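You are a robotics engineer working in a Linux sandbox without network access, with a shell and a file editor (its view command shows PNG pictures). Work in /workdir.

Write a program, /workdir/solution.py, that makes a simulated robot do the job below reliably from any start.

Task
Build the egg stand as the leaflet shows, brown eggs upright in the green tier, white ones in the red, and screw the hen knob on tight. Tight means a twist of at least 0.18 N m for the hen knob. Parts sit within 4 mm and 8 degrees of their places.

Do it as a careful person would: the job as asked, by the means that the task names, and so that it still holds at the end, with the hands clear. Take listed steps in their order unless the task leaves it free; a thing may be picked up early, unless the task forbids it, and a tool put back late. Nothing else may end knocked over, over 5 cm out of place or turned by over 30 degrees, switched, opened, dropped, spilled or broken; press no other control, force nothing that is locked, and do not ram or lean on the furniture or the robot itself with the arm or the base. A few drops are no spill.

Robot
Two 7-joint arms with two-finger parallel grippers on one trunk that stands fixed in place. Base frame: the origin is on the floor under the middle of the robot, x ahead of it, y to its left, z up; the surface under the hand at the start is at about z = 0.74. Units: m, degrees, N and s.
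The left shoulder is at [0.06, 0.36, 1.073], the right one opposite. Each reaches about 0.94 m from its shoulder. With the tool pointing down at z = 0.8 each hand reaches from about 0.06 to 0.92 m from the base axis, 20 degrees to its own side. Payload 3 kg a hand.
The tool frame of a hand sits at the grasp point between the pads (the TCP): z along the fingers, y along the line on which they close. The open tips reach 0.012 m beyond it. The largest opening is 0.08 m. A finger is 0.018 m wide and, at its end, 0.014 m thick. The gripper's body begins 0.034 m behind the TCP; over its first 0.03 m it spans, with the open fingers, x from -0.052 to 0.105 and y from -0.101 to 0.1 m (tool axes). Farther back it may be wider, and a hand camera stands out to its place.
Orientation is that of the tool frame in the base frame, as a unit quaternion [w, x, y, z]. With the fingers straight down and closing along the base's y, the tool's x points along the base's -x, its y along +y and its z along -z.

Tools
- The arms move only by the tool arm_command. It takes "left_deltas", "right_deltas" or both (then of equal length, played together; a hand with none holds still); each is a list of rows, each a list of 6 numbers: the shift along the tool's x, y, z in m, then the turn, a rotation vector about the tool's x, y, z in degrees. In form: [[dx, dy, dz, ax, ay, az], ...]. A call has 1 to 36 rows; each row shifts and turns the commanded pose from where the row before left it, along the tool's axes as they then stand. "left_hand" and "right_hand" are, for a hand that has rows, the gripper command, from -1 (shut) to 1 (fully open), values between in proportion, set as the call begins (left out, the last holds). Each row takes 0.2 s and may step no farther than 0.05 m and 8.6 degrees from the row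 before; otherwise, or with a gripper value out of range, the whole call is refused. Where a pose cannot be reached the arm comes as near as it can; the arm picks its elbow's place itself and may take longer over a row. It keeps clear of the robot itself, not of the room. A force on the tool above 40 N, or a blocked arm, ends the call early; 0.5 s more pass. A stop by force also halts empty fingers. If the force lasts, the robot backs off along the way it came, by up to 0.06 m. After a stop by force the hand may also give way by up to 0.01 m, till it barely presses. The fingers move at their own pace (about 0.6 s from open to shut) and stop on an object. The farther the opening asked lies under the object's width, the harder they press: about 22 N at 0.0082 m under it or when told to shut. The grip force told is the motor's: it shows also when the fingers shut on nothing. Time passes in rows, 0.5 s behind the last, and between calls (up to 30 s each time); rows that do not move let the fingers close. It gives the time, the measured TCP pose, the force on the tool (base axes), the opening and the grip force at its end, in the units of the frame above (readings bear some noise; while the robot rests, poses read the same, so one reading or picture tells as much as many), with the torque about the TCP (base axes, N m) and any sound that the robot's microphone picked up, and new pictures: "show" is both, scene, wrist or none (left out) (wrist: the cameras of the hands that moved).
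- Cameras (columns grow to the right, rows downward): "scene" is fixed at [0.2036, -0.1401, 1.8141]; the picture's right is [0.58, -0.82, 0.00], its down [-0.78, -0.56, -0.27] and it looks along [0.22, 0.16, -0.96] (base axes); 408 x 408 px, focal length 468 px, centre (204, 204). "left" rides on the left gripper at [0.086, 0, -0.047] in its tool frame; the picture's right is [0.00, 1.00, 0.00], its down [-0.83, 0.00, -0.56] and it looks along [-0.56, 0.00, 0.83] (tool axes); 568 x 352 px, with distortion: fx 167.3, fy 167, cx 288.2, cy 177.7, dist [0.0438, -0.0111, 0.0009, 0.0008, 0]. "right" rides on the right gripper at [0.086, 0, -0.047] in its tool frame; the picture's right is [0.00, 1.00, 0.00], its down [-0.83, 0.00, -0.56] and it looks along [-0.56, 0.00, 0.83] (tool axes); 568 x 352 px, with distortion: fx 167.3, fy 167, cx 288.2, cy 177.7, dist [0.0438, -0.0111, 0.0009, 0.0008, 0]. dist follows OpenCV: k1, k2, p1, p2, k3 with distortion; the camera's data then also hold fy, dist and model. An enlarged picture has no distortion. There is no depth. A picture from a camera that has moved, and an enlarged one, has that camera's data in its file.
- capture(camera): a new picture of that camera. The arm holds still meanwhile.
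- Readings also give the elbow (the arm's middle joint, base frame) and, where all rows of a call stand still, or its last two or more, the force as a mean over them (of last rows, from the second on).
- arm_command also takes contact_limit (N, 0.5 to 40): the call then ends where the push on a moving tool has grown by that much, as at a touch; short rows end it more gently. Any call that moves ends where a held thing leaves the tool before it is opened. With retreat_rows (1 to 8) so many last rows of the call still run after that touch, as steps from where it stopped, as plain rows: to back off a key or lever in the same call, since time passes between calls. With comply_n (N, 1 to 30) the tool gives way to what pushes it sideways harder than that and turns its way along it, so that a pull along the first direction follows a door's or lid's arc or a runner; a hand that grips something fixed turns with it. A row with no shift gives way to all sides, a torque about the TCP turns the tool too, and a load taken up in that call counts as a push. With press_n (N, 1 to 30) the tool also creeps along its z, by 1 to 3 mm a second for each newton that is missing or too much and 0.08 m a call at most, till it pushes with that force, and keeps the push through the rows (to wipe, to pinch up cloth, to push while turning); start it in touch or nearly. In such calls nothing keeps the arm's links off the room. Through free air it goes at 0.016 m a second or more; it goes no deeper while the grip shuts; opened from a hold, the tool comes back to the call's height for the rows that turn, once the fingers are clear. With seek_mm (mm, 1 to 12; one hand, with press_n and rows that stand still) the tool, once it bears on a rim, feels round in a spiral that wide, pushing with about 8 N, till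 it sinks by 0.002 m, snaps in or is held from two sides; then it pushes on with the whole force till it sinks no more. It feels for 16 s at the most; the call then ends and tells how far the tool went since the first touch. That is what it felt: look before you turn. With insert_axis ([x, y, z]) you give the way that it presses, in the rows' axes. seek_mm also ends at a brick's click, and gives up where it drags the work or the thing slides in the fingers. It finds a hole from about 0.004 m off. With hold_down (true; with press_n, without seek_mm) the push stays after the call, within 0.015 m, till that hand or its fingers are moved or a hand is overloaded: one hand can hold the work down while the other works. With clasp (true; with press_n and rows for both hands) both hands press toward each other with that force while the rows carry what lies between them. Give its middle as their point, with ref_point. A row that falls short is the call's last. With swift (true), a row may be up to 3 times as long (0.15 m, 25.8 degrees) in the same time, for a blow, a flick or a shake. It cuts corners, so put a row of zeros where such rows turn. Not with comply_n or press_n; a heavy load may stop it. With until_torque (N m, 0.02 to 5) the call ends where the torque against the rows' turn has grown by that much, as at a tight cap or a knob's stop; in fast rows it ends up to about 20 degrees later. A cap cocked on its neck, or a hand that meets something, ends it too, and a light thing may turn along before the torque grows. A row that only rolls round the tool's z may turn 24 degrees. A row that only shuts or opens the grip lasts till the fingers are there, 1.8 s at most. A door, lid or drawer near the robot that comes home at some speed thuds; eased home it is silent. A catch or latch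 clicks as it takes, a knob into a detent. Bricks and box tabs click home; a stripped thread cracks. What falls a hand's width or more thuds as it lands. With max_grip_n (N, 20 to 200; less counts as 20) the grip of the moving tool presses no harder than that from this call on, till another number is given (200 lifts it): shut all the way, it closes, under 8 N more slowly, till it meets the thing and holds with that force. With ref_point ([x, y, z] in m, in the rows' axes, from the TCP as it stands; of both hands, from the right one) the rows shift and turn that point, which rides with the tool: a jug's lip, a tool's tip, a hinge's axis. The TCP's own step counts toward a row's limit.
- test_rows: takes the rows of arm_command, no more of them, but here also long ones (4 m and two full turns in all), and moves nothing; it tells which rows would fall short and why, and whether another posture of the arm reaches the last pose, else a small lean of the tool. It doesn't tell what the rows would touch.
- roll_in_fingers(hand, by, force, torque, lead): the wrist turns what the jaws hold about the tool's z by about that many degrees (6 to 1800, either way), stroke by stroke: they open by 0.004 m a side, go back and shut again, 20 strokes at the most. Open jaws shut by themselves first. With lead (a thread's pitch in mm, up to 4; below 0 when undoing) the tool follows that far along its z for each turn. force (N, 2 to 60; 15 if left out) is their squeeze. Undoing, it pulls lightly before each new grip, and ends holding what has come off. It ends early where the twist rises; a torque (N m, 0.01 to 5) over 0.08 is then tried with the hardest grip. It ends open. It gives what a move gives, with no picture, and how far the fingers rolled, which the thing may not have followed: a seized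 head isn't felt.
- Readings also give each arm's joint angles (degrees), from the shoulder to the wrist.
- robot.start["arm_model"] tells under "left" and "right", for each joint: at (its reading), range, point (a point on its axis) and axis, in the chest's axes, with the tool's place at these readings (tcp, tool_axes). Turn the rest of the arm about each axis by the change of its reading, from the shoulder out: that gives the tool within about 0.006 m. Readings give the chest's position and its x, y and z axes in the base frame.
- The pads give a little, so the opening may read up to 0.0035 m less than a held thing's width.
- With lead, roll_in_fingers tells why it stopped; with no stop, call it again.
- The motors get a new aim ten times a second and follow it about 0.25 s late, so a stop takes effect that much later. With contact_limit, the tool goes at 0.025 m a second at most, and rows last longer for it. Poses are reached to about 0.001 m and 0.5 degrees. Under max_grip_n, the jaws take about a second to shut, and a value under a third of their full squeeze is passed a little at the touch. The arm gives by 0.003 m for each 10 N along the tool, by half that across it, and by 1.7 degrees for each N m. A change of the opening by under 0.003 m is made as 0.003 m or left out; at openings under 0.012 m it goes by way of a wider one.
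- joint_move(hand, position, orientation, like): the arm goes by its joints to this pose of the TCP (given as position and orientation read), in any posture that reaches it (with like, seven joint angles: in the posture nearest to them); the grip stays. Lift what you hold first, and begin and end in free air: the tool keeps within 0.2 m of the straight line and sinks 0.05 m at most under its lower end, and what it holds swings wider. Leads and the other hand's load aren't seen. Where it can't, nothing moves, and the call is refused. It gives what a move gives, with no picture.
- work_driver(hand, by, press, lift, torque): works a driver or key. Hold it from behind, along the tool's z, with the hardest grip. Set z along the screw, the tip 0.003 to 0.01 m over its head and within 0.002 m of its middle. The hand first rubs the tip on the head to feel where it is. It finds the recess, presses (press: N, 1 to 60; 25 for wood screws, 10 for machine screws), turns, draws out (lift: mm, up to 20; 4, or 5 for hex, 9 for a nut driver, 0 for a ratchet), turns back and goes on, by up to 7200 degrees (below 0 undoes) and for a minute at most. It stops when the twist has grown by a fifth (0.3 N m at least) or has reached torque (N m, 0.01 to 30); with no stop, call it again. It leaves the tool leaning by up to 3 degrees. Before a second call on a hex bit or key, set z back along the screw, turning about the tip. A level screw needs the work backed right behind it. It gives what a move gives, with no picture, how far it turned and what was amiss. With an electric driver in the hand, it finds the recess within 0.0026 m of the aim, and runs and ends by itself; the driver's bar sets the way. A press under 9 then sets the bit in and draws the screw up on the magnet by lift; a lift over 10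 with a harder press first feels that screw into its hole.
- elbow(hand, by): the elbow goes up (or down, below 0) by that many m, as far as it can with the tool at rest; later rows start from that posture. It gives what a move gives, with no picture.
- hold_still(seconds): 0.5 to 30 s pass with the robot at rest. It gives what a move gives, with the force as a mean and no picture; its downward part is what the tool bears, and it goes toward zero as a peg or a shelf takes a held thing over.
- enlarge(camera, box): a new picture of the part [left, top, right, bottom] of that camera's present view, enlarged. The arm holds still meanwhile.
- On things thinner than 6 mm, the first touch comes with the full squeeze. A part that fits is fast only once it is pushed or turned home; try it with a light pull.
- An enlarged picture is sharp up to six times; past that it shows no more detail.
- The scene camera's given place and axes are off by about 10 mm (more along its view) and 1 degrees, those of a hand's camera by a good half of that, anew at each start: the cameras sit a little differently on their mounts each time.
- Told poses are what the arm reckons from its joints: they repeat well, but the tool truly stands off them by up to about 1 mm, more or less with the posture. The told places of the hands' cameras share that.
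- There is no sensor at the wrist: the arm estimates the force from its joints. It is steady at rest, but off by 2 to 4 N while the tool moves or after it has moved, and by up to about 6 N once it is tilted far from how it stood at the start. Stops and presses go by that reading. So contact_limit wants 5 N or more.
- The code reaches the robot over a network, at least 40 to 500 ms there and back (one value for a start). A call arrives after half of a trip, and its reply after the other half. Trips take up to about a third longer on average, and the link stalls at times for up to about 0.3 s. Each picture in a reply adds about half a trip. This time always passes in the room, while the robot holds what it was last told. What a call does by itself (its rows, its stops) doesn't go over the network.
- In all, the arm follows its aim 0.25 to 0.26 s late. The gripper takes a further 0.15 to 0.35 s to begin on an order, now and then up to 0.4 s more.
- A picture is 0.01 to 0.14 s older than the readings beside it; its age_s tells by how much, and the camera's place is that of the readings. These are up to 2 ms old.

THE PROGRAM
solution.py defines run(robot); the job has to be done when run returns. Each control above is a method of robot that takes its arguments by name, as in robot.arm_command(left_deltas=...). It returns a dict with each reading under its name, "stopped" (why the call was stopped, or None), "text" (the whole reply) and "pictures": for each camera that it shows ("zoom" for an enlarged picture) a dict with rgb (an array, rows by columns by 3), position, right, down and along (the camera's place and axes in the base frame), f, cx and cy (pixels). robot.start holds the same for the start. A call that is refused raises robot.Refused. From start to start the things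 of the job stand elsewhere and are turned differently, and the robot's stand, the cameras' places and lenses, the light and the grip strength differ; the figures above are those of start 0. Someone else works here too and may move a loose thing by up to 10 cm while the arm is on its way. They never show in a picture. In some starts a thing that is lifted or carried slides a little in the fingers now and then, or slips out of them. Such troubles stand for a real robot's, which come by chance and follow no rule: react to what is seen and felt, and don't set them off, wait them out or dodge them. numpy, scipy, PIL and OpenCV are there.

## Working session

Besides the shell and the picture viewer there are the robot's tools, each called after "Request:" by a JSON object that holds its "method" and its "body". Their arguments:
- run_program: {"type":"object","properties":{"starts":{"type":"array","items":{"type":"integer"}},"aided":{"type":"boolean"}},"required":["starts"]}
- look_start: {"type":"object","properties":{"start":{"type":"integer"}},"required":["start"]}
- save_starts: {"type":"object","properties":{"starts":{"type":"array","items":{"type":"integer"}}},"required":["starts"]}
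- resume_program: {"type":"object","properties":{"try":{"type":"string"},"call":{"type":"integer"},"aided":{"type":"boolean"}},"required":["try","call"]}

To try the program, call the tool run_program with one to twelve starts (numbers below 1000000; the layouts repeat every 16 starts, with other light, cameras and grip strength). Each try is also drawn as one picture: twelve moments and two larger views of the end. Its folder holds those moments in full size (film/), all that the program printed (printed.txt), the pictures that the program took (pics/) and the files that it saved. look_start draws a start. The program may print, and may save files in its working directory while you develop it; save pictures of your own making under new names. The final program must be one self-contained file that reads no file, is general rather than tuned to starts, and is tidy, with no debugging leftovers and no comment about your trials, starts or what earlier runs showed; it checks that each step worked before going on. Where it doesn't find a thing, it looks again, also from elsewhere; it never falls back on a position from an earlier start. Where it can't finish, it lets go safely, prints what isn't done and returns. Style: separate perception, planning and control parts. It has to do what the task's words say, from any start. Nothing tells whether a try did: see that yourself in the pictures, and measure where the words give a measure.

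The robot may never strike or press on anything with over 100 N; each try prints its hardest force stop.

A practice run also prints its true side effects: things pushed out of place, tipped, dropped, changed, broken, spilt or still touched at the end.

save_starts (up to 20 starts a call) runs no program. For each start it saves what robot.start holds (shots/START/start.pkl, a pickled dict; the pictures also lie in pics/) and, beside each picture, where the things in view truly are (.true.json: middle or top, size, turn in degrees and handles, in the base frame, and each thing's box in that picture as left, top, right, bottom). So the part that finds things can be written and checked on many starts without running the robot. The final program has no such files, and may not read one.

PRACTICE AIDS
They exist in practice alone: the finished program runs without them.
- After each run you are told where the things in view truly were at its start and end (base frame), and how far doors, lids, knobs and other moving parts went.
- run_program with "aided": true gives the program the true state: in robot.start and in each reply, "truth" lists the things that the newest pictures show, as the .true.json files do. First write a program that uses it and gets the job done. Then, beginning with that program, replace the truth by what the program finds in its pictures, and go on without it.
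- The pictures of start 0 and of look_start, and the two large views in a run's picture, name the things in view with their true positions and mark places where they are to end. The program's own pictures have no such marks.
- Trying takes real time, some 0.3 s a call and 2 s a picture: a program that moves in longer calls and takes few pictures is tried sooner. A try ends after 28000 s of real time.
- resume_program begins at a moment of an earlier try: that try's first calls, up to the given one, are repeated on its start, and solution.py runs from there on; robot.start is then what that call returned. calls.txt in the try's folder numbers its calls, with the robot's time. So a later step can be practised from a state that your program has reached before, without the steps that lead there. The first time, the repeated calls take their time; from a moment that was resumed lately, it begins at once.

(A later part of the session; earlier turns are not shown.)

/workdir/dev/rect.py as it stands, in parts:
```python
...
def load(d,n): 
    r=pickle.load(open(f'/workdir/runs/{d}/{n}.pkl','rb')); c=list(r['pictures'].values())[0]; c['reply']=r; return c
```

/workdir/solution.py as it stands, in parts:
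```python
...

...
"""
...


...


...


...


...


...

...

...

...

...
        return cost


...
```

```bash
cd /workdir; mkdir -p src; cat > src/00_head.py <<'E'
"""Builds the egg stand: collar, green tier, brown eggs, long collar, red tier, white eggs, collar, hen.

Lengths are in metres. A pose is a 4 x 4 matrix. A part's own frame has its origin in the middle
of its underside and z along its axis.
"""
from dataclasses import dataclass, field

import cv2
import numpy as np
from scipy import ndimage
from scipy.optimize import least_squares
from scipy.spatial import ConvexHull
from scipy.spatial.transform import Rotation

MM = 0.001
HANDS = ("left", "right")
UP = np.array([0.0, 0.0, 1.0])


# ======================================================================================
# Geometry
# ======================================================================================

def turn(vector):
    """Rotation matrix of a rotation vector (radians)."""
    return Rotation.from_rotvec(vector).as_matrix()


def turn_vector(matrix):
    return Rotation.from_matrix(matrix).as_rotvec()


def about(axis, degrees):
    return turn(np.eye(3)["xyz".index(axis)] * np.radians(degrees))


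def make_pose(position=(0, 0, 0), rotation=np.eye(3)):
    pose = np.eye(4)
    pose[:3, :3], pose[:3, 3] = rotation, position
    return pose


def invert(pose):
    return make_pose(-pose[:3, :3].T @ pose[:3, 3], pose[:3, :3].T)


def apply(pose, points):
    return np.asarray(points) @ pose[:3, :3].T + pose[:3, 3]


def shifted(pose, shift):
    return make_pose(pose[:3, 3] + shift, pose[:3, :3])


def at_height(pose, z):
    return shifted(pose, UP * (z - pose[2, 3]))


def heading(pose):
    """Direction of a pose's x axis about the vertical, in degrees."""
    return np.degrees(np.arctan2(pose[1, 0], pose[0, 0]))


def tilt(pose):
    """Angle between a pose's z axis and the vertical, in degrees."""
    return np.degrees(np.arccos(np.clip(pose[2, 2], -1, 1)))


def distance(a, b):
    return np.linalg.norm(a[:3, 3] - b[:3, 3])


def angle_between(a, b):
    return np.degrees(np.linalg.norm(turn_vector(a[:3, :3].T @ b[:3, :3])))


def between(a, b, step, step_degrees):
    """Evenly spaced poses from just after a up to b."""
    count = int(max(1, np.ceil(distance(a, b) / step), np.ceil(angle_between(a, b) / step_degrees)))
    swing = turn_vector(a[:3, :3].T @ b[:3, :3])
    return [make_pose(a[:3, 3] + t * (b[:3, 3] - a[:3, 3]), a[:3, :3] @ turn(t * swing))
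            for t in np.arange(1, count + 1) / count]


def tool_down(yaw=0.0, lean=0.0):
    """Fingers down and the camera looking towards `yaw`; a lean above 0 lifts the camera's side."""
    return about("z", yaw) @ about("y", lean) @ np.diag([-1.0, 1.0, -1.0])


class Chain:
    """Kinematics of one arm, for many postures at once."""

    def __init__(self, model, chest):
        self.zero = np.radians(model["at"])
        self.limits = np.radians(model["range"])
        self.points = apply(chest, model["point"])
        axes = np.array(model["axis"]) @ chest[:3, :3].T
        self.axes = axes / np.linalg.norm(axes, axis=1, keepdims=True)
        tool = Rotation.from_matrix(np.array(model["tool_axes"]).T).as_matrix()
        self.tool = chest @ make_pose(model["tcp"], tool)
        self.shoulder = self.points[0]

    def forward(self, joints):
        """Tool poses, and each joint's point and axis."""
        joints = np.atleast_2d(joints)
        frame = np.tile(np.eye(4), (len(joints), 1, 1))
        points, axes = [], []
        for point, axis, angle in zip(self.points, self.axes, (joints - self.zero).T):
            points.append(frame[:, :3, :3] @ point + frame[:, :3, 3])
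            axes.append(frame[:, :3, :3] @ axis)
            step = np.tile(np.eye(4), (len(joints), 1, 1))
            step[:, :3, :3] = turn(angle[:, None] * axis)
            step[:, :3, 3] = point - step[:, :3, :3] @ point
            frame = frame @ step
        return frame @ self.tool, np.stack(points, 1), np.stack(axes, 1)

    def solve(self, poses):
        """Elbow-up postures for the poses, and a cost for each: infinite where out of reach."""
        poses = np.reshape(poses, (-1, 4, 4))
        way = poses[:, :3, 3] - 0.2 * poses[:, :3, 2] - self.shoulder
        joints = np.tile(np.radians([0.0, 15, 0, 115, 0, 55, 0]), (len(poses), 1))
        joints[:, 0] = np.arctan2(way[:, 1], way[:, 0]) * np.sign(self.axes[0, 2])
        low, high = self.limits.T
        for _ in range(40):
            tool, points, axes = self.forward(joints)
            twist = (tool[:, :3, :3].transpose(0, 2, 1) @ poses[:, :3, :3])
            roll = np.arctan2(twist[:, 1, 0] - twist[:, 0, 1], twist[:, 0, 0] + twist[:, 1, 1])
            joints[:, 6] += roll * np.sign(self.axes[6] @ self.tool[:3, 2])
            error = np.hstack([poses[:, :3, 3] - tool[:, :3, 3],
                               0.3 * np.cross(tool[:, :3, 2], poses[:, :3, 2])])
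            swing = axes - (axes @ tool[:, :3, 2:3]) * tool[:, None, :3, 2]
            jacobian = np.concatenate([np.cross(axes, tool[:, None, :3, 3] - points), 0.3 * swing], 2)
            jacobian = jacobian[:, :6].transpose(0, 2, 1)
            normal = jacobian.transpose(0, 2, 1) @ jacobian + np.diag([1e-4, 1e-4, 1.0, 1e-4, 1e-4, 1e-4])
            step = np.linalg.solve(normal, jacobian.transpose(0, 2, 1) @ error[..., None])[..., 0]
            step[:, 2] = 0
            step *= 0.35 / np.maximum(0.35, np.abs(step).max(1, keepdims=True))
            joints[:, :6] = np.clip(joints[:, :6] + step, low[:6], high[:6])
        middle = (low[6] + high[6]) / 2
        joints[:, 6] = (joints[:, 6] - middle + np.pi) % (2 * np.pi) - np.pi + middle
        cost = self.strain(joints)
        cost[np.linalg.norm(error, axis=1) > 2 * MM] = np.inf
        return joints, cost

    def strain(self, joints):
        """How near a posture is to a joint's end, a stretched elbow or a straight wrist."""
        angles = np.degrees(joints)
        low, high = np.degrees(self.limits.T)
        room = np.minimum(angles - low, high - angles)
        cost = np.clip(1 - room / 25, 0, None).sum(1)
        cost += np.clip((60 - angles[:, 3]) / 20, 0, None) + np.clip((20 - angles[:, 5]) / 15, 0, None)
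        cost[(room.min(1) < 6) | (room[:, 6] < 12) | (angles[:, 3] < 38)] = np.inf
        return cost
E
cat > src/40_control.py <<'E'


# ======================================================================================
# Control
# ======================================================================================

class Trouble(Exception):
    """A step did not go as planned; the job looks again and tries anew."""


class Arm:
    """One arm with its gripper and camera. It keeps track of the pose last commanded."""

    def __init__(self, robot, hand):
        self.robot, self.hand = robot, hand
        start = self.reply = robot.start
        chest = make_pose(start["chest position"], np.array(start["chest axes"]).T)
        self.chain = Chain(start["arm_model"][hand], chest)
        self.aim = self.pose

    def reading(self, name):
        return np.array(self.reply[f"{self.hand}_{name}"])

    @property
    def pose(self):
        w, x, y, z = self.reading("orientation")
        return make_pose(self.reading("position"), Rotation.from_quat([x, y, z, w]).as_matrix())

    @property
    def opening(self):
        return float(self.reading("gripper_width"))

    @property
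    def joints(self):
        return np.radians(self.reading("joint angles"))

    def rows(self, poses, start=None):
        rows, last = [], self.aim if start is None else start
        for pose in poses:
            step = invert(last) @ pose
            rows.append([*map(float, step[:3, 3]), *map(float, np.degrees(turn_vector(step[:3, :3])))])
            last = pose
        return rows

    def command(self, rows, **options):
        self.reply = self.robot.arm_command(**{f"{self.hand}_deltas": rows}, **options)
        return self.reply["stopped"]

    def move(self, *waypoints, step=0.03, step_degrees=8.0, **options):
        """Goes straight through the waypoints. Returns why it stopped early, or None."""
        poses = [self.aim]
        for waypoint in waypoints:
            poses += between(poses[-1], waypoint, step, step_degrees)
        for first in range(1, len(poses), 36):
            batch = poses[first:first + 36]
            stopped = self.command(self.rows(batch), **options)
            self.aim = batch[-1]
            if not stopped and "out of reach" in self.reply["text"]:
                stopped = "out of reach"
            if stopped:
                self.aim = self.pose
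                return stopped
        return None

    def jump(self, pose, joints):
        """Goes by the joints to a pose in free air, in the given posture."""
        x, y, z, w = map(float, Rotation.from_matrix(pose[:3, :3]).as_quat())
        try:
            self.reply = self.robot.joint_move(hand=self.hand, position=pose[:3, 3].tolist(),
                                               orientation=[w, x, y, z], like=np.degrees(joints).tolist())
        except self.robot.Refused as refusal:
            raise Trouble(f"no way for the {self.hand} arm: {refusal}") from None
        self.aim = pose
        if self.reply["stopped"] or distance(self.pose, pose) > 5 * MM:
            self.aim = self.pose
            raise Trouble(f"the {self.hand} arm did not arrive: {self.reply['stopped']}")

    def set_opening(self, width):
        self.command([[0.0] * 6], max_grip_n=20, **{f"{self.hand}_hand": float(np.clip(width / 0.04 - 1, -1, 1))})
E
cat > dev/collect.py <<'E'

import pickle
SURVEY={'left':[((0.40,0.42,1.0),0,10),((0.55,0.45,1.0),-70,0),((0.62,0.25,1.02),0,25),((0.52,0.20,1.0),70,0),((0.42,0.12,1.0),0,-10)],
        'right':[((0.40,-0.20,1.0),0,10),((0.55,-0.25,1.0),70,0),((0.62,-0.05,1.02),0,25),((0.52,0.05,1.0),-70,0),((0.40,0.10,1.0),10,-10)]}
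PARK={'left':(0.36,0.48,1.12),'right':(0.36,-0.45,1.12)}
CAMP=np.array([0.086,0,-0.047])
def camproj(T,X):
    al=np.array([-0.5625,0,0.8268]); dn=np.array([-0.8268,0,-0.5625]); rt=np.array([0,1.,0])
    v=apply(invert(T),X)-CAMP
    x,y=v@rt/(v@al),v@dn/(v@al); r2=x*x+y*y; k=1+0.0438*r2-0.0111*r2*r2
    return 288.2+167.3*x*k,177.7+167*y*k,v@al
def run(robot):
    arms={h:Arm(robot,h) for h in HANDS}
    data=[]
    def jump(a,T):
        q,c=a.chain.solve(T); a.jump(T,q[0])
        print(a.hand,np.round(np.degrees(q[0])),np.round(a.reading('joint angles')),c,a.reply['clock'])
    def keep(a,r,tag):
        pic=list(r['pictures'].values())[0]
        data.append(dict(tag=tag,hand=a.hand,pic=pic,tool=a.pose,opening=a.opening,truth=r['truth']))
    truth={}
    for h in ('right','left'):
        a=arms[h]
        if a.pose[2,3]<1.08: a.move(at_height(a.aim,1.08))
    jump(arms['right'],make_pose(PARK['right'],tool_down()))
    for h in HANDS:
        a=arms[h]
        for p,yaw,lean in SURVEY[h]:
            jump(a,make_pose(p,tool_down(yaw,lean)))
            r=robot.capture(camera=h); keep(a,r,'survey')
            for t in r['truth']: truth[(t['name'],round(t['centre'][0],2),round(t['centre'][1],2))]=t
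        jump(a,make_pose(PARK[h],tool_down()))
    keep(a,robot.capture(camera='scene'),'scene')
    things=[t for t in truth.values() if 'size' in t]
    eggs=sorted([t for t in things if t['name']=='breakfast egg'],key=lambda t:-t['centre'][0])
    want=[t for t in things if t['name'] in('egg stand foot','hen knob','short collar','long collar','large egg tier','small egg tier')]+eggs[:2]+eggs[-1:]
    for h in HANDS:
        a=arms[h]
        for t in want:
            X=np.array(t['centre'])
            if (X[1]>0.12)!=(h=='left') and t['name']!='egg stand foot': continue
            d=X-a.chain.shoulder; az0=np.degrees(np.arctan2(d[1],d[0]))
            for daz in ((-45,45) if t['name']!='egg stand foot' else (-50,0,50)):
                best=None
                for el in (30,40,20,50,60):
                  for k in (1,0.7,0.4):
                    az=az0+daz*k; R=tool_down(az,0 if el<45 else -20)
                    hgt=0.247 if t['name']!='egg stand foot' else 0.19
                    cam=X+hgt*np.array([-np.cos(np.radians(az))*np.tan(np.radians(el)),-np.sin(np.radians(az))*np.tan(np.radians(el)),1])
                    T=make_pose(cam-R@CAMP,R); q,c=a.chain.solve(T)
                    if c[0]<1.2 and best is None and T[0,3]<0.74: best=T
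                if best is None: print('no view',t['name']); continue
                jump(a,best)
                rad={'egg stand foot':0.1,'large egg tier':0.1,'small egg tier':0.09}.get(t['name'],0.05)
                u,v,dd=camproj(a.pose,X); hh=max(30,167*rad/dd); w=hh*568/352
                u=min(max(u,w),568-w); v=min(max(v,hh),352-hh)
                r=robot.enlarge(camera=h,box=[int(u-w),int(v-hh),int(u+w),int(v+hh)]); keep(a,r,t['name']); data[-1]['target']=t
        jump(a,make_pose(PARK[h],tool_down()))
    pickle.dump(dict(data=data,truth=list(truth.values())),open('data.pkl','wb'))
E
cat src/00_head.py src/40_control.py dev/collect.py > solution.py
python3 - <<'E'
import pickle,time,numpy as np,sys
sys.path.insert(0,'.')
from solution import *
class R: start=pickle.load(open('shots/0/start.pkl','rb'))
for h in HANDS:
    a=Arm(R,h)
    P=[make_pose(p,tool_down(y,l)) for p,y,l in SURVEY[h]]+[make_pose(PARK[h],tool_down()),make_pose((0.392,0.02,0.765),tool_down(-90,-32)),make_pose((0.5,0.36,0.78),tool_down(90,58)),make_pose((0.584,0.196,0.81),tool_down(249,-8))]
    q,c=a.chain.solve(P); T=a.chain.forward(q)[0]
    for i in range(len(P)): print(h,np.round(np.degrees(q[i])),round(c[i],2),round(distance(T[i],P[i]),4),round(angle_between(T[i],P[i]),2))
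t=time.time(); a.chain.solve(P*100); print(time.time()-t)
for s in [0,1,2,3,4,5,16]:
    d=pickle.load(open(f'shots/{s}/start.pkl','rb')); R.start=d
    for h in HANDS:
        c=d['pictures'][h]; C=make_pose(c['position'],np.array([c['right'],c['down'],c['along']]).T)
        M=invert(Arm(R,h).pose)@C; print(s,h,np.round(M[:3,3],4),np.round(M[:3,2],4),c['f'],c['fy'],c['cx'],c['cy'],c['dist'])
E
```

```text
left [ -9. -25.   0. 153.  -2.  61.  -8.] 0.18 0.0 0.0
left [-10.  -3.   0. 134.  -0.  50. -80.] 0.0 0.0 0.0
left [10. 22.  0. 94.  4. 89.  9.] 0.0 0.0 0.0
left [ 19.  -5.   0. 136.  -0.  49.  89.] 0.0 0.0 0.0
left [ 35. -18.   0. 152.  -9.  38.  42.] 0.1 0.0 0.0
left [-22. -43.   0. 150.  -0.  73. -22.] 0.05 0.0 0.0
left [  46.   26.    0.  136.  106.   23. -147.] 0.0 0.0 0.0
left [-18.  31.   0. 131.  63.  65.  19.] 0.0 0.0 0.0
left [  17.   26.    0.  126.   16.   29. -109.] 0.0 0.0 0.0
right [ 24. -19.   0. 149.   5.  60.  21.] 0.0 0.0 0.0
right [ 13.  -3.   0. 133.   0.  50. -57.] 0.0 0.0 0.0
right [26. 34.  0. 74. 11. 94. 24.] 0.0 0.0 0.0
right [ 42.  16.   0. 109.   0.  56. 112.] inf 0.0 0.0
right [ 55.   6.   0. 125. -10.  43.  52.] 0.0 0.0 0.0
right [-17. -45.   0. 151.   0.  74. -17.] 0.1 0.0 0.0
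right [  54.   37.    0.  114.  -21.   58. -200.] inf 0.0 0.0
right [ 65.  77.   0.  35. -19. 115. -28.] inf 0.2137 8.54
right [  47.   67.    0.   50.   -3.   71. -200.] inf 0.0 0.0
0.10230541229248047
0 left [ 0.0848 -0.0005 -0.0474] [-5.623e-01  7.000e-04  8.269e-01] 167.3 167.0 288.2 177.7 [ 0.0438 -0.0111  0.0009  0.0008  0.    ]
0 right [ 0.0855  0.     -0.0476] [-0.5629  0.      0.8265] 167.3 167.0 288.2 177.7 [ 0.0438 -0.0111  0.0009  0.0008  0.    ]
1 left [ 0.0865 -0.0004 -0.0473] [-5.623e-01 -4.000e-04  8.270e-01] 167.3 167.0 288.2 177.7 [ 0.0438 -0.0111  0.0009  0.0008  0.    ]
1 right [ 0.0857 -0.0002 -0.0476] [-5.620e-01 -5.000e-04  8.272e-01] 167.3 167.0 288.2 177.7 [ 0.0438 -0.0111  0.0009  0.0008  0.    ]
2 left [ 0.0866 -0.0004 -0.0473] [-5.620e-01  2.000e-04  8.271e-01] 167.3 167.0 288.2 177.7 [ 0.0438 -0.0111  0.0009  0.0008  0.    ]
2 right [ 0.0862 -0.0005 -0.0476] [-5.630e-01  6.000e-04  8.264e-01] 167.3 167.0 288.2 177.7 [ 0.0438 -0.0111  0.0009  0.0008  0.    ]
3 left [ 0.0863 -0.0009 -0.0472] [-5.634e-01  4.000e-04  8.263e-01] 167.3 167.0 288.2 177.7 [ 0.0438 -0.0111  0.0009  0.0008  0.    ]
3 right [ 0.0856 -0.0002 -0.0476] [-5.625e-01 -1.000e-04  8.268e-01] 167.3 167.0 288.2 177.7 [ 0.0438 -0.0111  0.0009  0.0008  0.    ]
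4 left [ 0.085   0.0003 -0.0475] [-5.619e-01 -3.000e-04  8.272e-01] 167.3 167.0 288.2 177.7 [ 0.0438 -0.0111  0.0009  0.0008  0.    ]
4 right [ 0.0855  0.0003 -0.0473] [-5.620e-01 -7.000e-04  8.271e-01] 167.3 167.0 288.2 177.7 [ 0.0438 -0.0111  0.0009  0.0008  0.    ]
5 left [ 0.0856  0.0011 -0.0473] [-5.608e-01 -6.000e-04  8.279e-01] 167.3 167.0 288.2 177.7 [ 0.0438 -0.0111  0.0009  0.0008  0.    ]
5 right [ 0.0858  0.0006 -0.0474] [-0.5617  0.0011  0.8274] 167.3 167.0 288.2 177.7 [ 0.0438 -0.0111  0.0009  0.0008  0.    ]
16 left [ 0.0856 -0.0012 -0.0477] [-5.610e-01 -6.000e-04  8.278e-01] 167.3 167.0 288.2 177.7 [ 0.0438 -0.0111  0.0009  0.0008  0.    ]
16 right [ 0.0819 -0.0004 -0.0418] [-5.617e-01 -4.000e-04  8.273e-01] 167.3 167.0 288.2 177.7 [ 0.0438 -0.0111  0.0009  0.0008  0.    ]
```

```bash
cd /workdir; ls; ls dev src runs; cat src/00_head.py; cat src/40_control.py; cat dev/collect.py
```

```text
dev
pics
runs
shots
solution.py
src
start0
dev:
a.png
b.png
base.py
collect.py
model0.py
mont.py
rect.py
sheet.py
sheet0.png
sheet1.png
truths.py

runs:
002_start1
003_start0
004_start0
005_start0
007_start0
008_start0
009_start0
010_start0
011_start0

src:
00_head.py
40_control.py
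"""Builds the egg stand: collar, green tier, brown eggs, long collar, red tier, white eggs, collar, hen.

Lengths are in metres. A pose is a 4 x 4 matrix. A part's own frame has its origin in the middle
of its underside and z along its axis.
"""
from dataclasses import dataclass, field

import cv2
import numpy as np
from scipy import ndimage
from scipy.optimize import least_squares
from scipy.spatial import ConvexHull
from scipy.spatial.transform import Rotation

MM = 0.001
HANDS = ("left", "right")
UP = np.array([0.0, 0.0, 1.0])


# ======================================================================================
# Geometry
# ======================================================================================

def turn(vector):
    """Rotation matrix of a rotation vector (radians)."""
    return Rotation.from_rotvec(vector).as_matrix()


def turn_vector(matrix):
    return Rotation.from_matrix(matrix).as_rotvec()


def about(axis, degrees):
    return turn(np.eye(3)["xyz".index(axis)] * np.radians(degrees))


def make_pose(position=(0, 0, 0), rotation=np.eye(3)):
    pose = np.eye(4)
    pose[:3, :3], pose[:3, 3] = rotation, position
    return pose


def invert(pose):
    return make_pose(-pose[:3, :3].T @ pose[:3, 3], pose[:3, :3].T)


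def apply(pose, points):
    return np.asarray(points) @ pose[:3, :3].T + pose[:3, 3]


def shifted(pose, shift):
    return make_pose(pose[:3, 3] + shift, pose[:3, :3])


def at_height(pose, z):
    return shifted(pose, UP * (z - pose[2, 3]))


def heading(pose):
    """Direction of a pose's x axis about the vertical, in degrees."""
    return np.degrees(np.arctan2(pose[1, 0], pose[0, 0]))


def tilt(pose):
    """Angle between a pose's z axis and the vertical, in degrees."""
    return np.degrees(np.arccos(np.clip(pose[2, 2], -1, 1)))


def distance(a, b):
    return np.linalg.norm(a[:3, 3] - b[:3, 3])


def angle_between(a, b):
    return np.degrees(np.linalg.norm(turn_vector(a[:3, :3].T @ b[:3, :3])))


def between(a, b, step, step_degrees):
    """Evenly spaced poses from just after a up to b."""
    count = int(max(1, np.ceil(distance(a, b) / step), np.ceil(angle_between(a, b) / step_degrees)))
    swing = turn_vector(a[:3, :3].T @ b[:3, :3])
    return [make_pose(a[:3, 3] + t * (b[:3, 3] - a[:3, 3]), a[:3, :3] @ turn(t * swing))
            for t in np.arange(1, count + 1) / count]


def tool_down(yaw=0.0, lean=0.0):
    """Fingers down and the camera looking towards `yaw`; a lean above 0 lifts the camera's side."""
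    return about("z", yaw) @ about("y", lean) @ np.diag([-1.0, 1.0, -1.0])


class Chain:
    """Kinematics of one arm, for many postures at once."""

    def __init__(self, model, chest):
        self.zero = np.radians(model["at"])
        self.limits = np.radians(model["range"])
        self.points = apply(chest, model["point"])
        axes = np.array(model["axis"]) @ chest[:3, :3].T
        self.axes = axes / np.linalg.norm(axes, axis=1, keepdims=True)
        tool = Rotation.from_matrix(np.array(model["tool_axes"]).T).as_matrix()
        self.tool = chest @ make_pose(model["tcp"], tool)
        self.shoulder = self.points[0]

    def forward(self, joints):
        """Tool poses, and each joint's point and axis."""
        joints = np.atleast_2d(joints)
        frame = np.tile(np.eye(4), (len(joints), 1, 1))
        points, axes = [], []
        for point, axis, angle in zip(self.points, self.axes, (joints - self.zero).T):
            points.append(frame[:, :3, :3] @ point + frame[:, :3, 3])
            axes.append(frame[:, :3, :3] @ axis)
            step = np.tile(np.eye(4), (len(joints), 1, 1))
            step[:, :3, :3] = turn(angle[:, None] * axis)
            step[:, :3, 3] = point - step[:, :3, :3] @ point
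            frame = frame @ step
        return frame @ self.tool, np.stack(points, 1), np.stack(axes, 1)

    def solve(self, poses):
        """Elbow-up postures for the poses, and a cost for each: infinite where out of reach."""
        poses = np.reshape(poses, (-1, 4, 4))
        way = poses[:, :3, 3] - 0.2 * poses[:, :3, 2] - self.shoulder
        joints = np.tile(np.radians([0.0, 15, 0, 115, 0, 55, 0]), (len(poses), 1))
        joints[:, 0] = np.arctan2(way[:, 1], way[:, 0]) * np.sign(self.axes[0, 2])
        low, high = self.limits.T
        for _ in range(40):
            tool, points, axes = self.forward(joints)
            twist = (tool[:, :3, :3].transpose(0, 2, 1) @ poses[:, :3, :3])
            roll = np.arctan2(twist[:, 1, 0] - twist[:, 0, 1], twist[:, 0, 0] + twist[:, 1, 1])
            joints[:, 6] += roll * np.sign(self.axes[6] @ self.tool[:3, 2])
            error = np.hstack([poses[:, :3, 3] - tool[:, :3, 3],
                               0.3 * np.cross(tool[:, :3, 2], poses[:, :3, 2])])
            swing = axes - (axes @ tool[:, :3, 2:3]) * tool[:, None, :3, 2]
            jacobian = np.concatenate([np.cross(axes, tool[:, None, :3, 3] - points), 0.3 * swing], 2)
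            jacobian = jacobian[:, :6].transpose(0, 2, 1)
            normal = jacobian.transpose(0, 2, 1) @ jacobian + np.diag([1e-4, 1e-4, 1.0, 1e-4, 1e-4, 1e-4])
            step = np.linalg.solve(normal, jacobian.transpose(0, 2, 1) @ error[..., None])[..., 0]
            step[:, 2] = 0
            step *= 0.35 / np.maximum(0.35, np.abs(step).max(1, keepdims=True))
            joints[:, :6] = np.clip(joints[:, :6] + step, low[:6], high[:6])
        middle = (low[6] + high[6]) / 2
        joints[:, 6] = (joints[:, 6] - middle + np.pi) % (2 * np.pi) - np.pi + middle
        cost = self.strain(joints)
        cost[np.linalg.norm(error, axis=1) > 2 * MM] = np.inf
        return joints, cost

    def strain(self, joints):
        """How near a posture is to a joint's end, a stretched elbow or a straight wrist."""
        angles = np.degrees(joints)
        low, high = np.degrees(self.limits.T)
        room = np.minimum(angles - low, high - angles)
        cost = np.clip(1 - room / 25, 0, None).sum(1)
        cost += np.clip((60 - angles[:, 3]) / 20, 0, None) + np.clip((20 - angles[:, 5]) / 15, 0, None)
        cost[(room.min(1) < 6) | (room[:, 6] < 12) | (angles[:, 3] < 38)] = np.inf
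        return cost


# ======================================================================================
# Control
# ======================================================================================

class Trouble(Exception):
    """A step did not go as planned; the job looks again and tries anew."""


class Arm:
    """One arm with its gripper and camera. It keeps track of the pose last commanded."""

    def __init__(self, robot, hand):
        self.robot, self.hand = robot, hand
        start = self.reply = robot.start
        chest = make_pose(start["chest position"], np.array(start["chest axes"]).T)
        self.chain = Chain(start["arm_model"][hand], chest)
        self.aim = self.pose

    def reading(self, name):
        return np.array(self.reply[f"{self.hand}_{name}"])

    @property
    def pose(self):
        w, x, y, z = self.reading("orientation")
        return make_pose(self.reading("position"), Rotation.from_quat([x, y, z, w]).as_matrix())

    @property
    def opening(self):
        return float(self.reading("gripper_width"))

    @property
    def joints(self):
        return np.radians(self.reading("joint angles"))

    def rows(self, poses, start=None):
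        rows, last = [], self.aim if start is None else start
        for pose in poses:
            step = invert(last) @ pose
            rows.append([*map(float, step[:3, 3]), *map(float, np.degrees(turn_vector(step[:3, :3])))])
            last = pose
        return rows

    def command(self, rows, **options):
        self.reply = self.robot.arm_command(**{f"{self.hand}_deltas": rows}, **options)
        return self.reply["stopped"]

    def move(self, *waypoints, step=0.03, step_degrees=8.0, **options):
        """Goes straight through the waypoints. Returns why it stopped early, or None."""
        poses = [self.aim]
        for waypoint in waypoints:
            poses += between(poses[-1], waypoint, step, step_degrees)
        for first in range(1, len(poses), 36):
            batch = poses[first:first + 36]
            stopped = self.command(self.rows(batch), **options)
            self.aim = batch[-1]
            if not stopped and "out of reach" in self.reply["text"]:
                stopped = "out of reach"
            if stopped:
                self.aim = self.pose
                return stopped
        return None

    def jump(self, pose, joints):
        """Goes by the joints to a pose in free air, in the given posture."""
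        x, y, z, w = map(float, Rotation.from_matrix(pose[:3, :3]).as_quat())
        try:
            self.reply = self.robot.joint_move(hand=self.hand, position=pose[:3, 3].tolist(),
                                               orientation=[w, x, y, z], like=np.degrees(joints).tolist())
        except self.robot.Refused as refusal:
            raise Trouble(f"no way for the {self.hand} arm: {refusal}") from None
        self.aim = pose
        if self.reply["stopped"] or distance(self.pose, pose) > 5 * MM:
            self.aim = self.pose
            raise Trouble(f"the {self.hand} arm did not arrive: {self.reply['stopped']}")

    def set_opening(self, width):
        self.command([[0.0] * 6], max_grip_n=20, **{f"{self.hand}_hand": float(np.clip(width / 0.04 - 1, -1, 1))})

import pickle
SURVEY={'left':[((0.40,0.42,1.0),0,10),((0.55,0.45,1.0),-70,0),((0.62,0.25,1.02),0,25),((0.52,0.20,1.0),70,0),((0.42,0.12,1.0),0,-10)],
        'right':[((0.40,-0.20,1.0),0,10),((0.55,-0.25,1.0),70,0),((0.62,-0.05,1.02),0,25),((0.52,0.05,1.0),-70,0),((0.40,0.10,1.0),10,-10)]}
PARK={'left':(0.36,0.48,1.12),'right':(0.36,-0.45,1.12)}
CAMP=np.array([0.086,0,-0.047])
def camproj(T,X):
    al=np.array([-0.5625,0,0.8268]); dn=np.array([-0.8268,0,-0.5625]); rt=np.array([0,1.,0])
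    v=apply(invert(T),X)-CAMP
    x,y=v@rt/(v@al),v@dn/(v@al); r2=x*x+y*y; k=1+0.0438*r2-0.0111*r2*r2
    return 288.2+167.3*x*k,177.7+167*y*k,v@al
def run(robot):
    arms={h:Arm(robot,h) for h in HANDS}
    data=[]
    def jump(a,T):
        q,c=a.chain.solve(T); a.jump(T,q[0])
        print(a.hand,np.round(np.degrees(q[0])),np.round(a.reading('joint angles')),c,a.reply['clock'])
    def keep(a,r,tag):
        pic=list(r['pictures'].values())[0]
        data.append(dict(tag=tag,hand=a.hand,pic=pic,tool=a.pose,opening=a.opening,truth=r['truth']))
    truth={}
    for h in ('right','left'):
        a=arms[h]
        if a.pose[2,3]<1.08: a.move(at_height(a.aim,1.08))
    jump(arms['right'],make_pose(PARK['right'],tool_down()))
    for h in HANDS:
        a=arms[h]
        for p,yaw,lean in SURVEY[h]:
            jump(a,make_pose(p,tool_down(yaw,lean)))
            r=robot.capture(camera=h); keep(a,r,'survey')
            for t in r['truth']: truth[(t['name'],round(t['centre'][0],2),round(t['centre'][1],2))]=t
        jump(a,make_pose(PARK[h],tool_down()))
    keep(a,robot.capture(camera='scene'),'scene')
    things=[t for t in truth.values() if 'size' in t]
    eggs=sorted([t for t in things if t['name']=='breakfast egg'],key=lambda t:-t['centre'][0])
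    want=[t for t in things if t['name'] in('egg stand foot','hen knob','short collar','long collar','large egg tier','small egg tier')]+eggs[:2]+eggs[-1:]
    for h in HANDS:
        a=arms[h]
        for t in want:
            X=np.array(t['centre'])
            if (X[1]>0.12)!=(h=='left') and t['name']!='egg stand foot': continue
            d=X-a.chain.shoulder; az0=np.degrees(np.arctan2(d[1],d[0]))
            for daz in ((-45,45) if t['name']!='egg stand foot' else (-50,0,50)):
                best=None
                for el in (30,40,20,50,60):
                  for k in (1,0.7,0.4):
                    az=az0+daz*k; R=tool_down(az,0 if el<45 else -20)
                    hgt=0.247 if t['name']!='egg stand foot' else 0.19
                    cam=X+hgt*np.array([-np.cos(np.radians(az))*np.tan(np.radians(el)),-np.sin(np.radians(az))*np.tan(np.radians(el)),1])
                    T=make_pose(cam-R@CAMP,R); q,c=a.chain.solve(T)
                    if c[0]<1.2 and best is None and T[0,3]<0.74: best=T
                if best is None: print('no view',t['name']); continue
                jump(a,best)
                rad={'egg stand foot':0.1,'large egg tier':0.1,'small egg tier':0.09}.get(t['name'],0.05)
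                u,v,dd=camproj(a.pose,X); hh=max(30,167*rad/dd); w=hh*568/352
                u=min(max(u,w),568-w); v=min(max(v,hh),352-hh)
                r=robot.enlarge(camera=h,box=[int(u-w),int(v-hh),int(u+w),int(v+hh)]); keep(a,r,t['name']); data[-1]['target']=t
        jump(a,make_pose(PARK[h],tool_down()))
    pickle.dump(dict(data=data,truth=list(truth.values())),open('data.pkl','wb'))
```

```bash
cd /workdir; sed -i 's/((0.52,0.05,1.0),-70,0)/((0.52,0.05,1.0),-45,0)/' dev/collect.py; cat src/00_head.py src/40_control.py dev/collect.py > solution.py
```

```text
(no output)
```

Request:
{"method": "run_program", "body": {"starts": [0], "aided": true}}

```text
start 0: the program ran to its end; ended at 140 s after 72 calls; force stops 0; side effects: none; picture: runs/012_start0/film.png
truly, at the start (base frame, m): egg stand foot middle [0.561, 0.136, 0.827], turned -111.0 degrees; short collar middle [0.35, 0.291, 0.758], turned 30.0 degrees; large egg tier middle [0.54, 0.4, 0.761], turned -45.0 degrees; breakfast egg middle [0.432, 0.13, 0.777], turned -3.0 degrees; breakfast egg middle [0.344, -0.182, 0.777], turned 35.0 degrees; breakfast egg middle [0.505, -0.115, 0.781], turned -90.0 degrees; breakfast egg middle [0.674, -0.102, 0.768], turned 100.0 degrees; long collar middle [0.53, 0.26, 0.769], turned -90.0 degrees; small egg tier middle [0.385, 0.4, 0.761], turned -90.0 degrees; breakfast egg middle [0.365, -0.115, 0.781], turned -90.0 degrees; breakfast egg middle [0.435, -0.077, 0.781], turned -90.0 degrees; breakfast egg middle [0.622, 0.0, 0.777], turned 116.0 degrees; breakfast egg middle [0.575, -0.152, 0.781], turned -90.0 degrees; short collar middle [0.311, 0.02, 0.758], turned 175.0 degrees; hen knob middle [0.393, 0.022,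 0.762], turned 180.0 degrees; egg stand leaflet middle [0.801, 0.197, 0.873], turned -92.0 degrees
truly, at the end (base frame, m): egg stand foot middle [0.561, 0.136, 0.827], turned -111.0 degrees; short collar middle [0.35, 0.291, 0.758], turned 30.0 degrees; large egg tier middle [0.54, 0.4, 0.761], turned -45.0 degrees; breakfast egg middle [0.432, 0.13, 0.777], turned -3.0 degrees; breakfast egg middle [0.344, -0.182, 0.777], turned 35.0 degrees; breakfast egg middle [0.505, -0.115, 0.781], turned -90.0 degrees; breakfast egg middle [0.674, -0.102, 0.768], turned 100.0 degrees; long collar middle [0.53, 0.26, 0.769], turned -90.0 degrees; small egg tier middle [0.385, 0.4, 0.761], turned -90.0 degrees; breakfast egg middle [0.365, -0.115, 0.781], turned -90.0 degrees; breakfast egg middle [0.435, -0.077, 0.781], turned -90.0 degrees; breakfast egg middle [0.622, 0.0, 0.777], turned 116.0 degrees; breakfast egg middle [0.575, -0.152, 0.781], turned -90.0 degrees; short collar middle [0.311, 0.02, 0.758], turned 175.0 degrees; hen knob middle [0.393, 0.022, 0.762], turned 180.0 degrees
.   0. 109.   0.  56.  87.] [ 43.  16.  -1. 108.   0.  56.  87.] [0.] 38.1
right [ 55.   6.   0. 125. -10.  43.  52.] [ 47.   6.   8. 125. -12.  43.  53.] [0.] 40.7
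right [-17. -45.   0. 151.   0.  74. -17.] [-16. -46.  -0. 152.  -0.  74. -16.] [0.09564111] 44.5
left [ 22.   5.   0. 128.  -0.  47. -52.] [ 17.   5.   6. 128.  -1.  47. -51.] [0.] 47.9
left [ 24.   4.   0. 130.  -0.  46.   0.] [ 19.   4.   5. 130.  -1.  46.   0.] [0.] 51.1
left [ 26.   5.   0. 128.  -0.  47.  52.] [ 22.   5.   4. 128.  -1.  47.  53.] [0.] 54.3
no view short collar
no view short collar
left [-10.  -8.   0. 146.  -0.  42. -50.] [ -6.  -8.  -4. 146.  -1.  42. -50.] [0.] 59.0
left [  0.  -8.   0. 146.  -0.  42.  50.] [ -3.  -8.   4. 146.   1.  42.  50.] [0.] 63.4
left [  7.  -9.   0. 146.  -0.  43. -50.] [  8.  -9.  -1. 146.  -0.  43. -50.] [0.] 67.7
left [ 17.  -9.   0. 146.  -0.  43.  50.] [ 15.  -9.   2. 146.   0.  43.  50.] [0.] 72.0
left [ -8. -30.   0. 167.  -0.  44. -45.] [ -7. -30.  -1. 166.  -0.  44. -45.] [0.7016611] 76.3
left [ -7. -31.   0. 167.  -0.  44.  45.] [ -7. -30.   1. 166.   1.  44.  45.] [0.70194126] 80.4
left [-22. -43.   0. 150.  -0.  73. -22.] [-22. -43.   0. 150.   0.  73. -22.] [0.04554357] 83.8
right [46. 30.  0. 91.  0. 59. 52.] [46. 30.  1. 91. -0. 59. 52.] [0.] 87.4
right [45. 29.  0. 93.  0. 58. -0.] [44. 29.  0. 93. -0. 58.  0.] [0.] 90.6
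right [ 43.  30.   0.  91.   0.  59. -52.] [ 42.  30.   2.  90.  -1.  59. -51.] [0.] 93.8
right [ 62. -12.   0. 151.   0.  41.  50.] [ 60. -12.   2. 151.   1.  41.  50.] [0.07564522] 98.3
right [ 51. -12.   0. 151.   0.  41. -51.] [ 52. -12.  -1. 151.  -0.  41. -50.] [0.07564439] 102.7
right [ 54.  -4.   0. 141.   0.  43.  50.] [ 50.  -4.   4. 142.   0.  43.  50.] [0.] 107.0
right [ 44.  -4.   0. 141.   0.  43. -50.] [ 47.  -4.  -3. 142.  -0.  43. -50.] [0.] 111.4
right [ 26.  20.   0. 108.   0.  53.  49.] [ 27.  20.  -0. 108.   0.  53.  49.] [0.] 115.7
right [ 19.  20.   0. 108.   0.  53. -49.] [ 18.  20.   2. 108.  -1.  53. -48.] [0.] 119.9
right [ 36.  19.   0. 107.   0.  54.  49.] [ 36.  19.   0. 107.  -0.  54.  49.] [0.] 124.2
right [ 29.  19.   0. 107.   0.  54. -49.] [ 27.  19.   2. 107.  -0.  54. -48.] [0.] 128.5
right [ 33. -31.   0. 164.   0.  47.  45.] [ 32. -31.   0. 164.   0.  47.  46.] [0.60657445] 132.8
right [ 32. -31.   0. 164.   0.  47. -45.] [ 33. -31.  -1. 164.  -1.  47. -45.] [0.60657373] 136.9
right [-17. -45.   0. 151.   0.  74. -17.] [-16. -45.  -1. 151.  -0.  74. -16.] [0.09564111] 140.2
```

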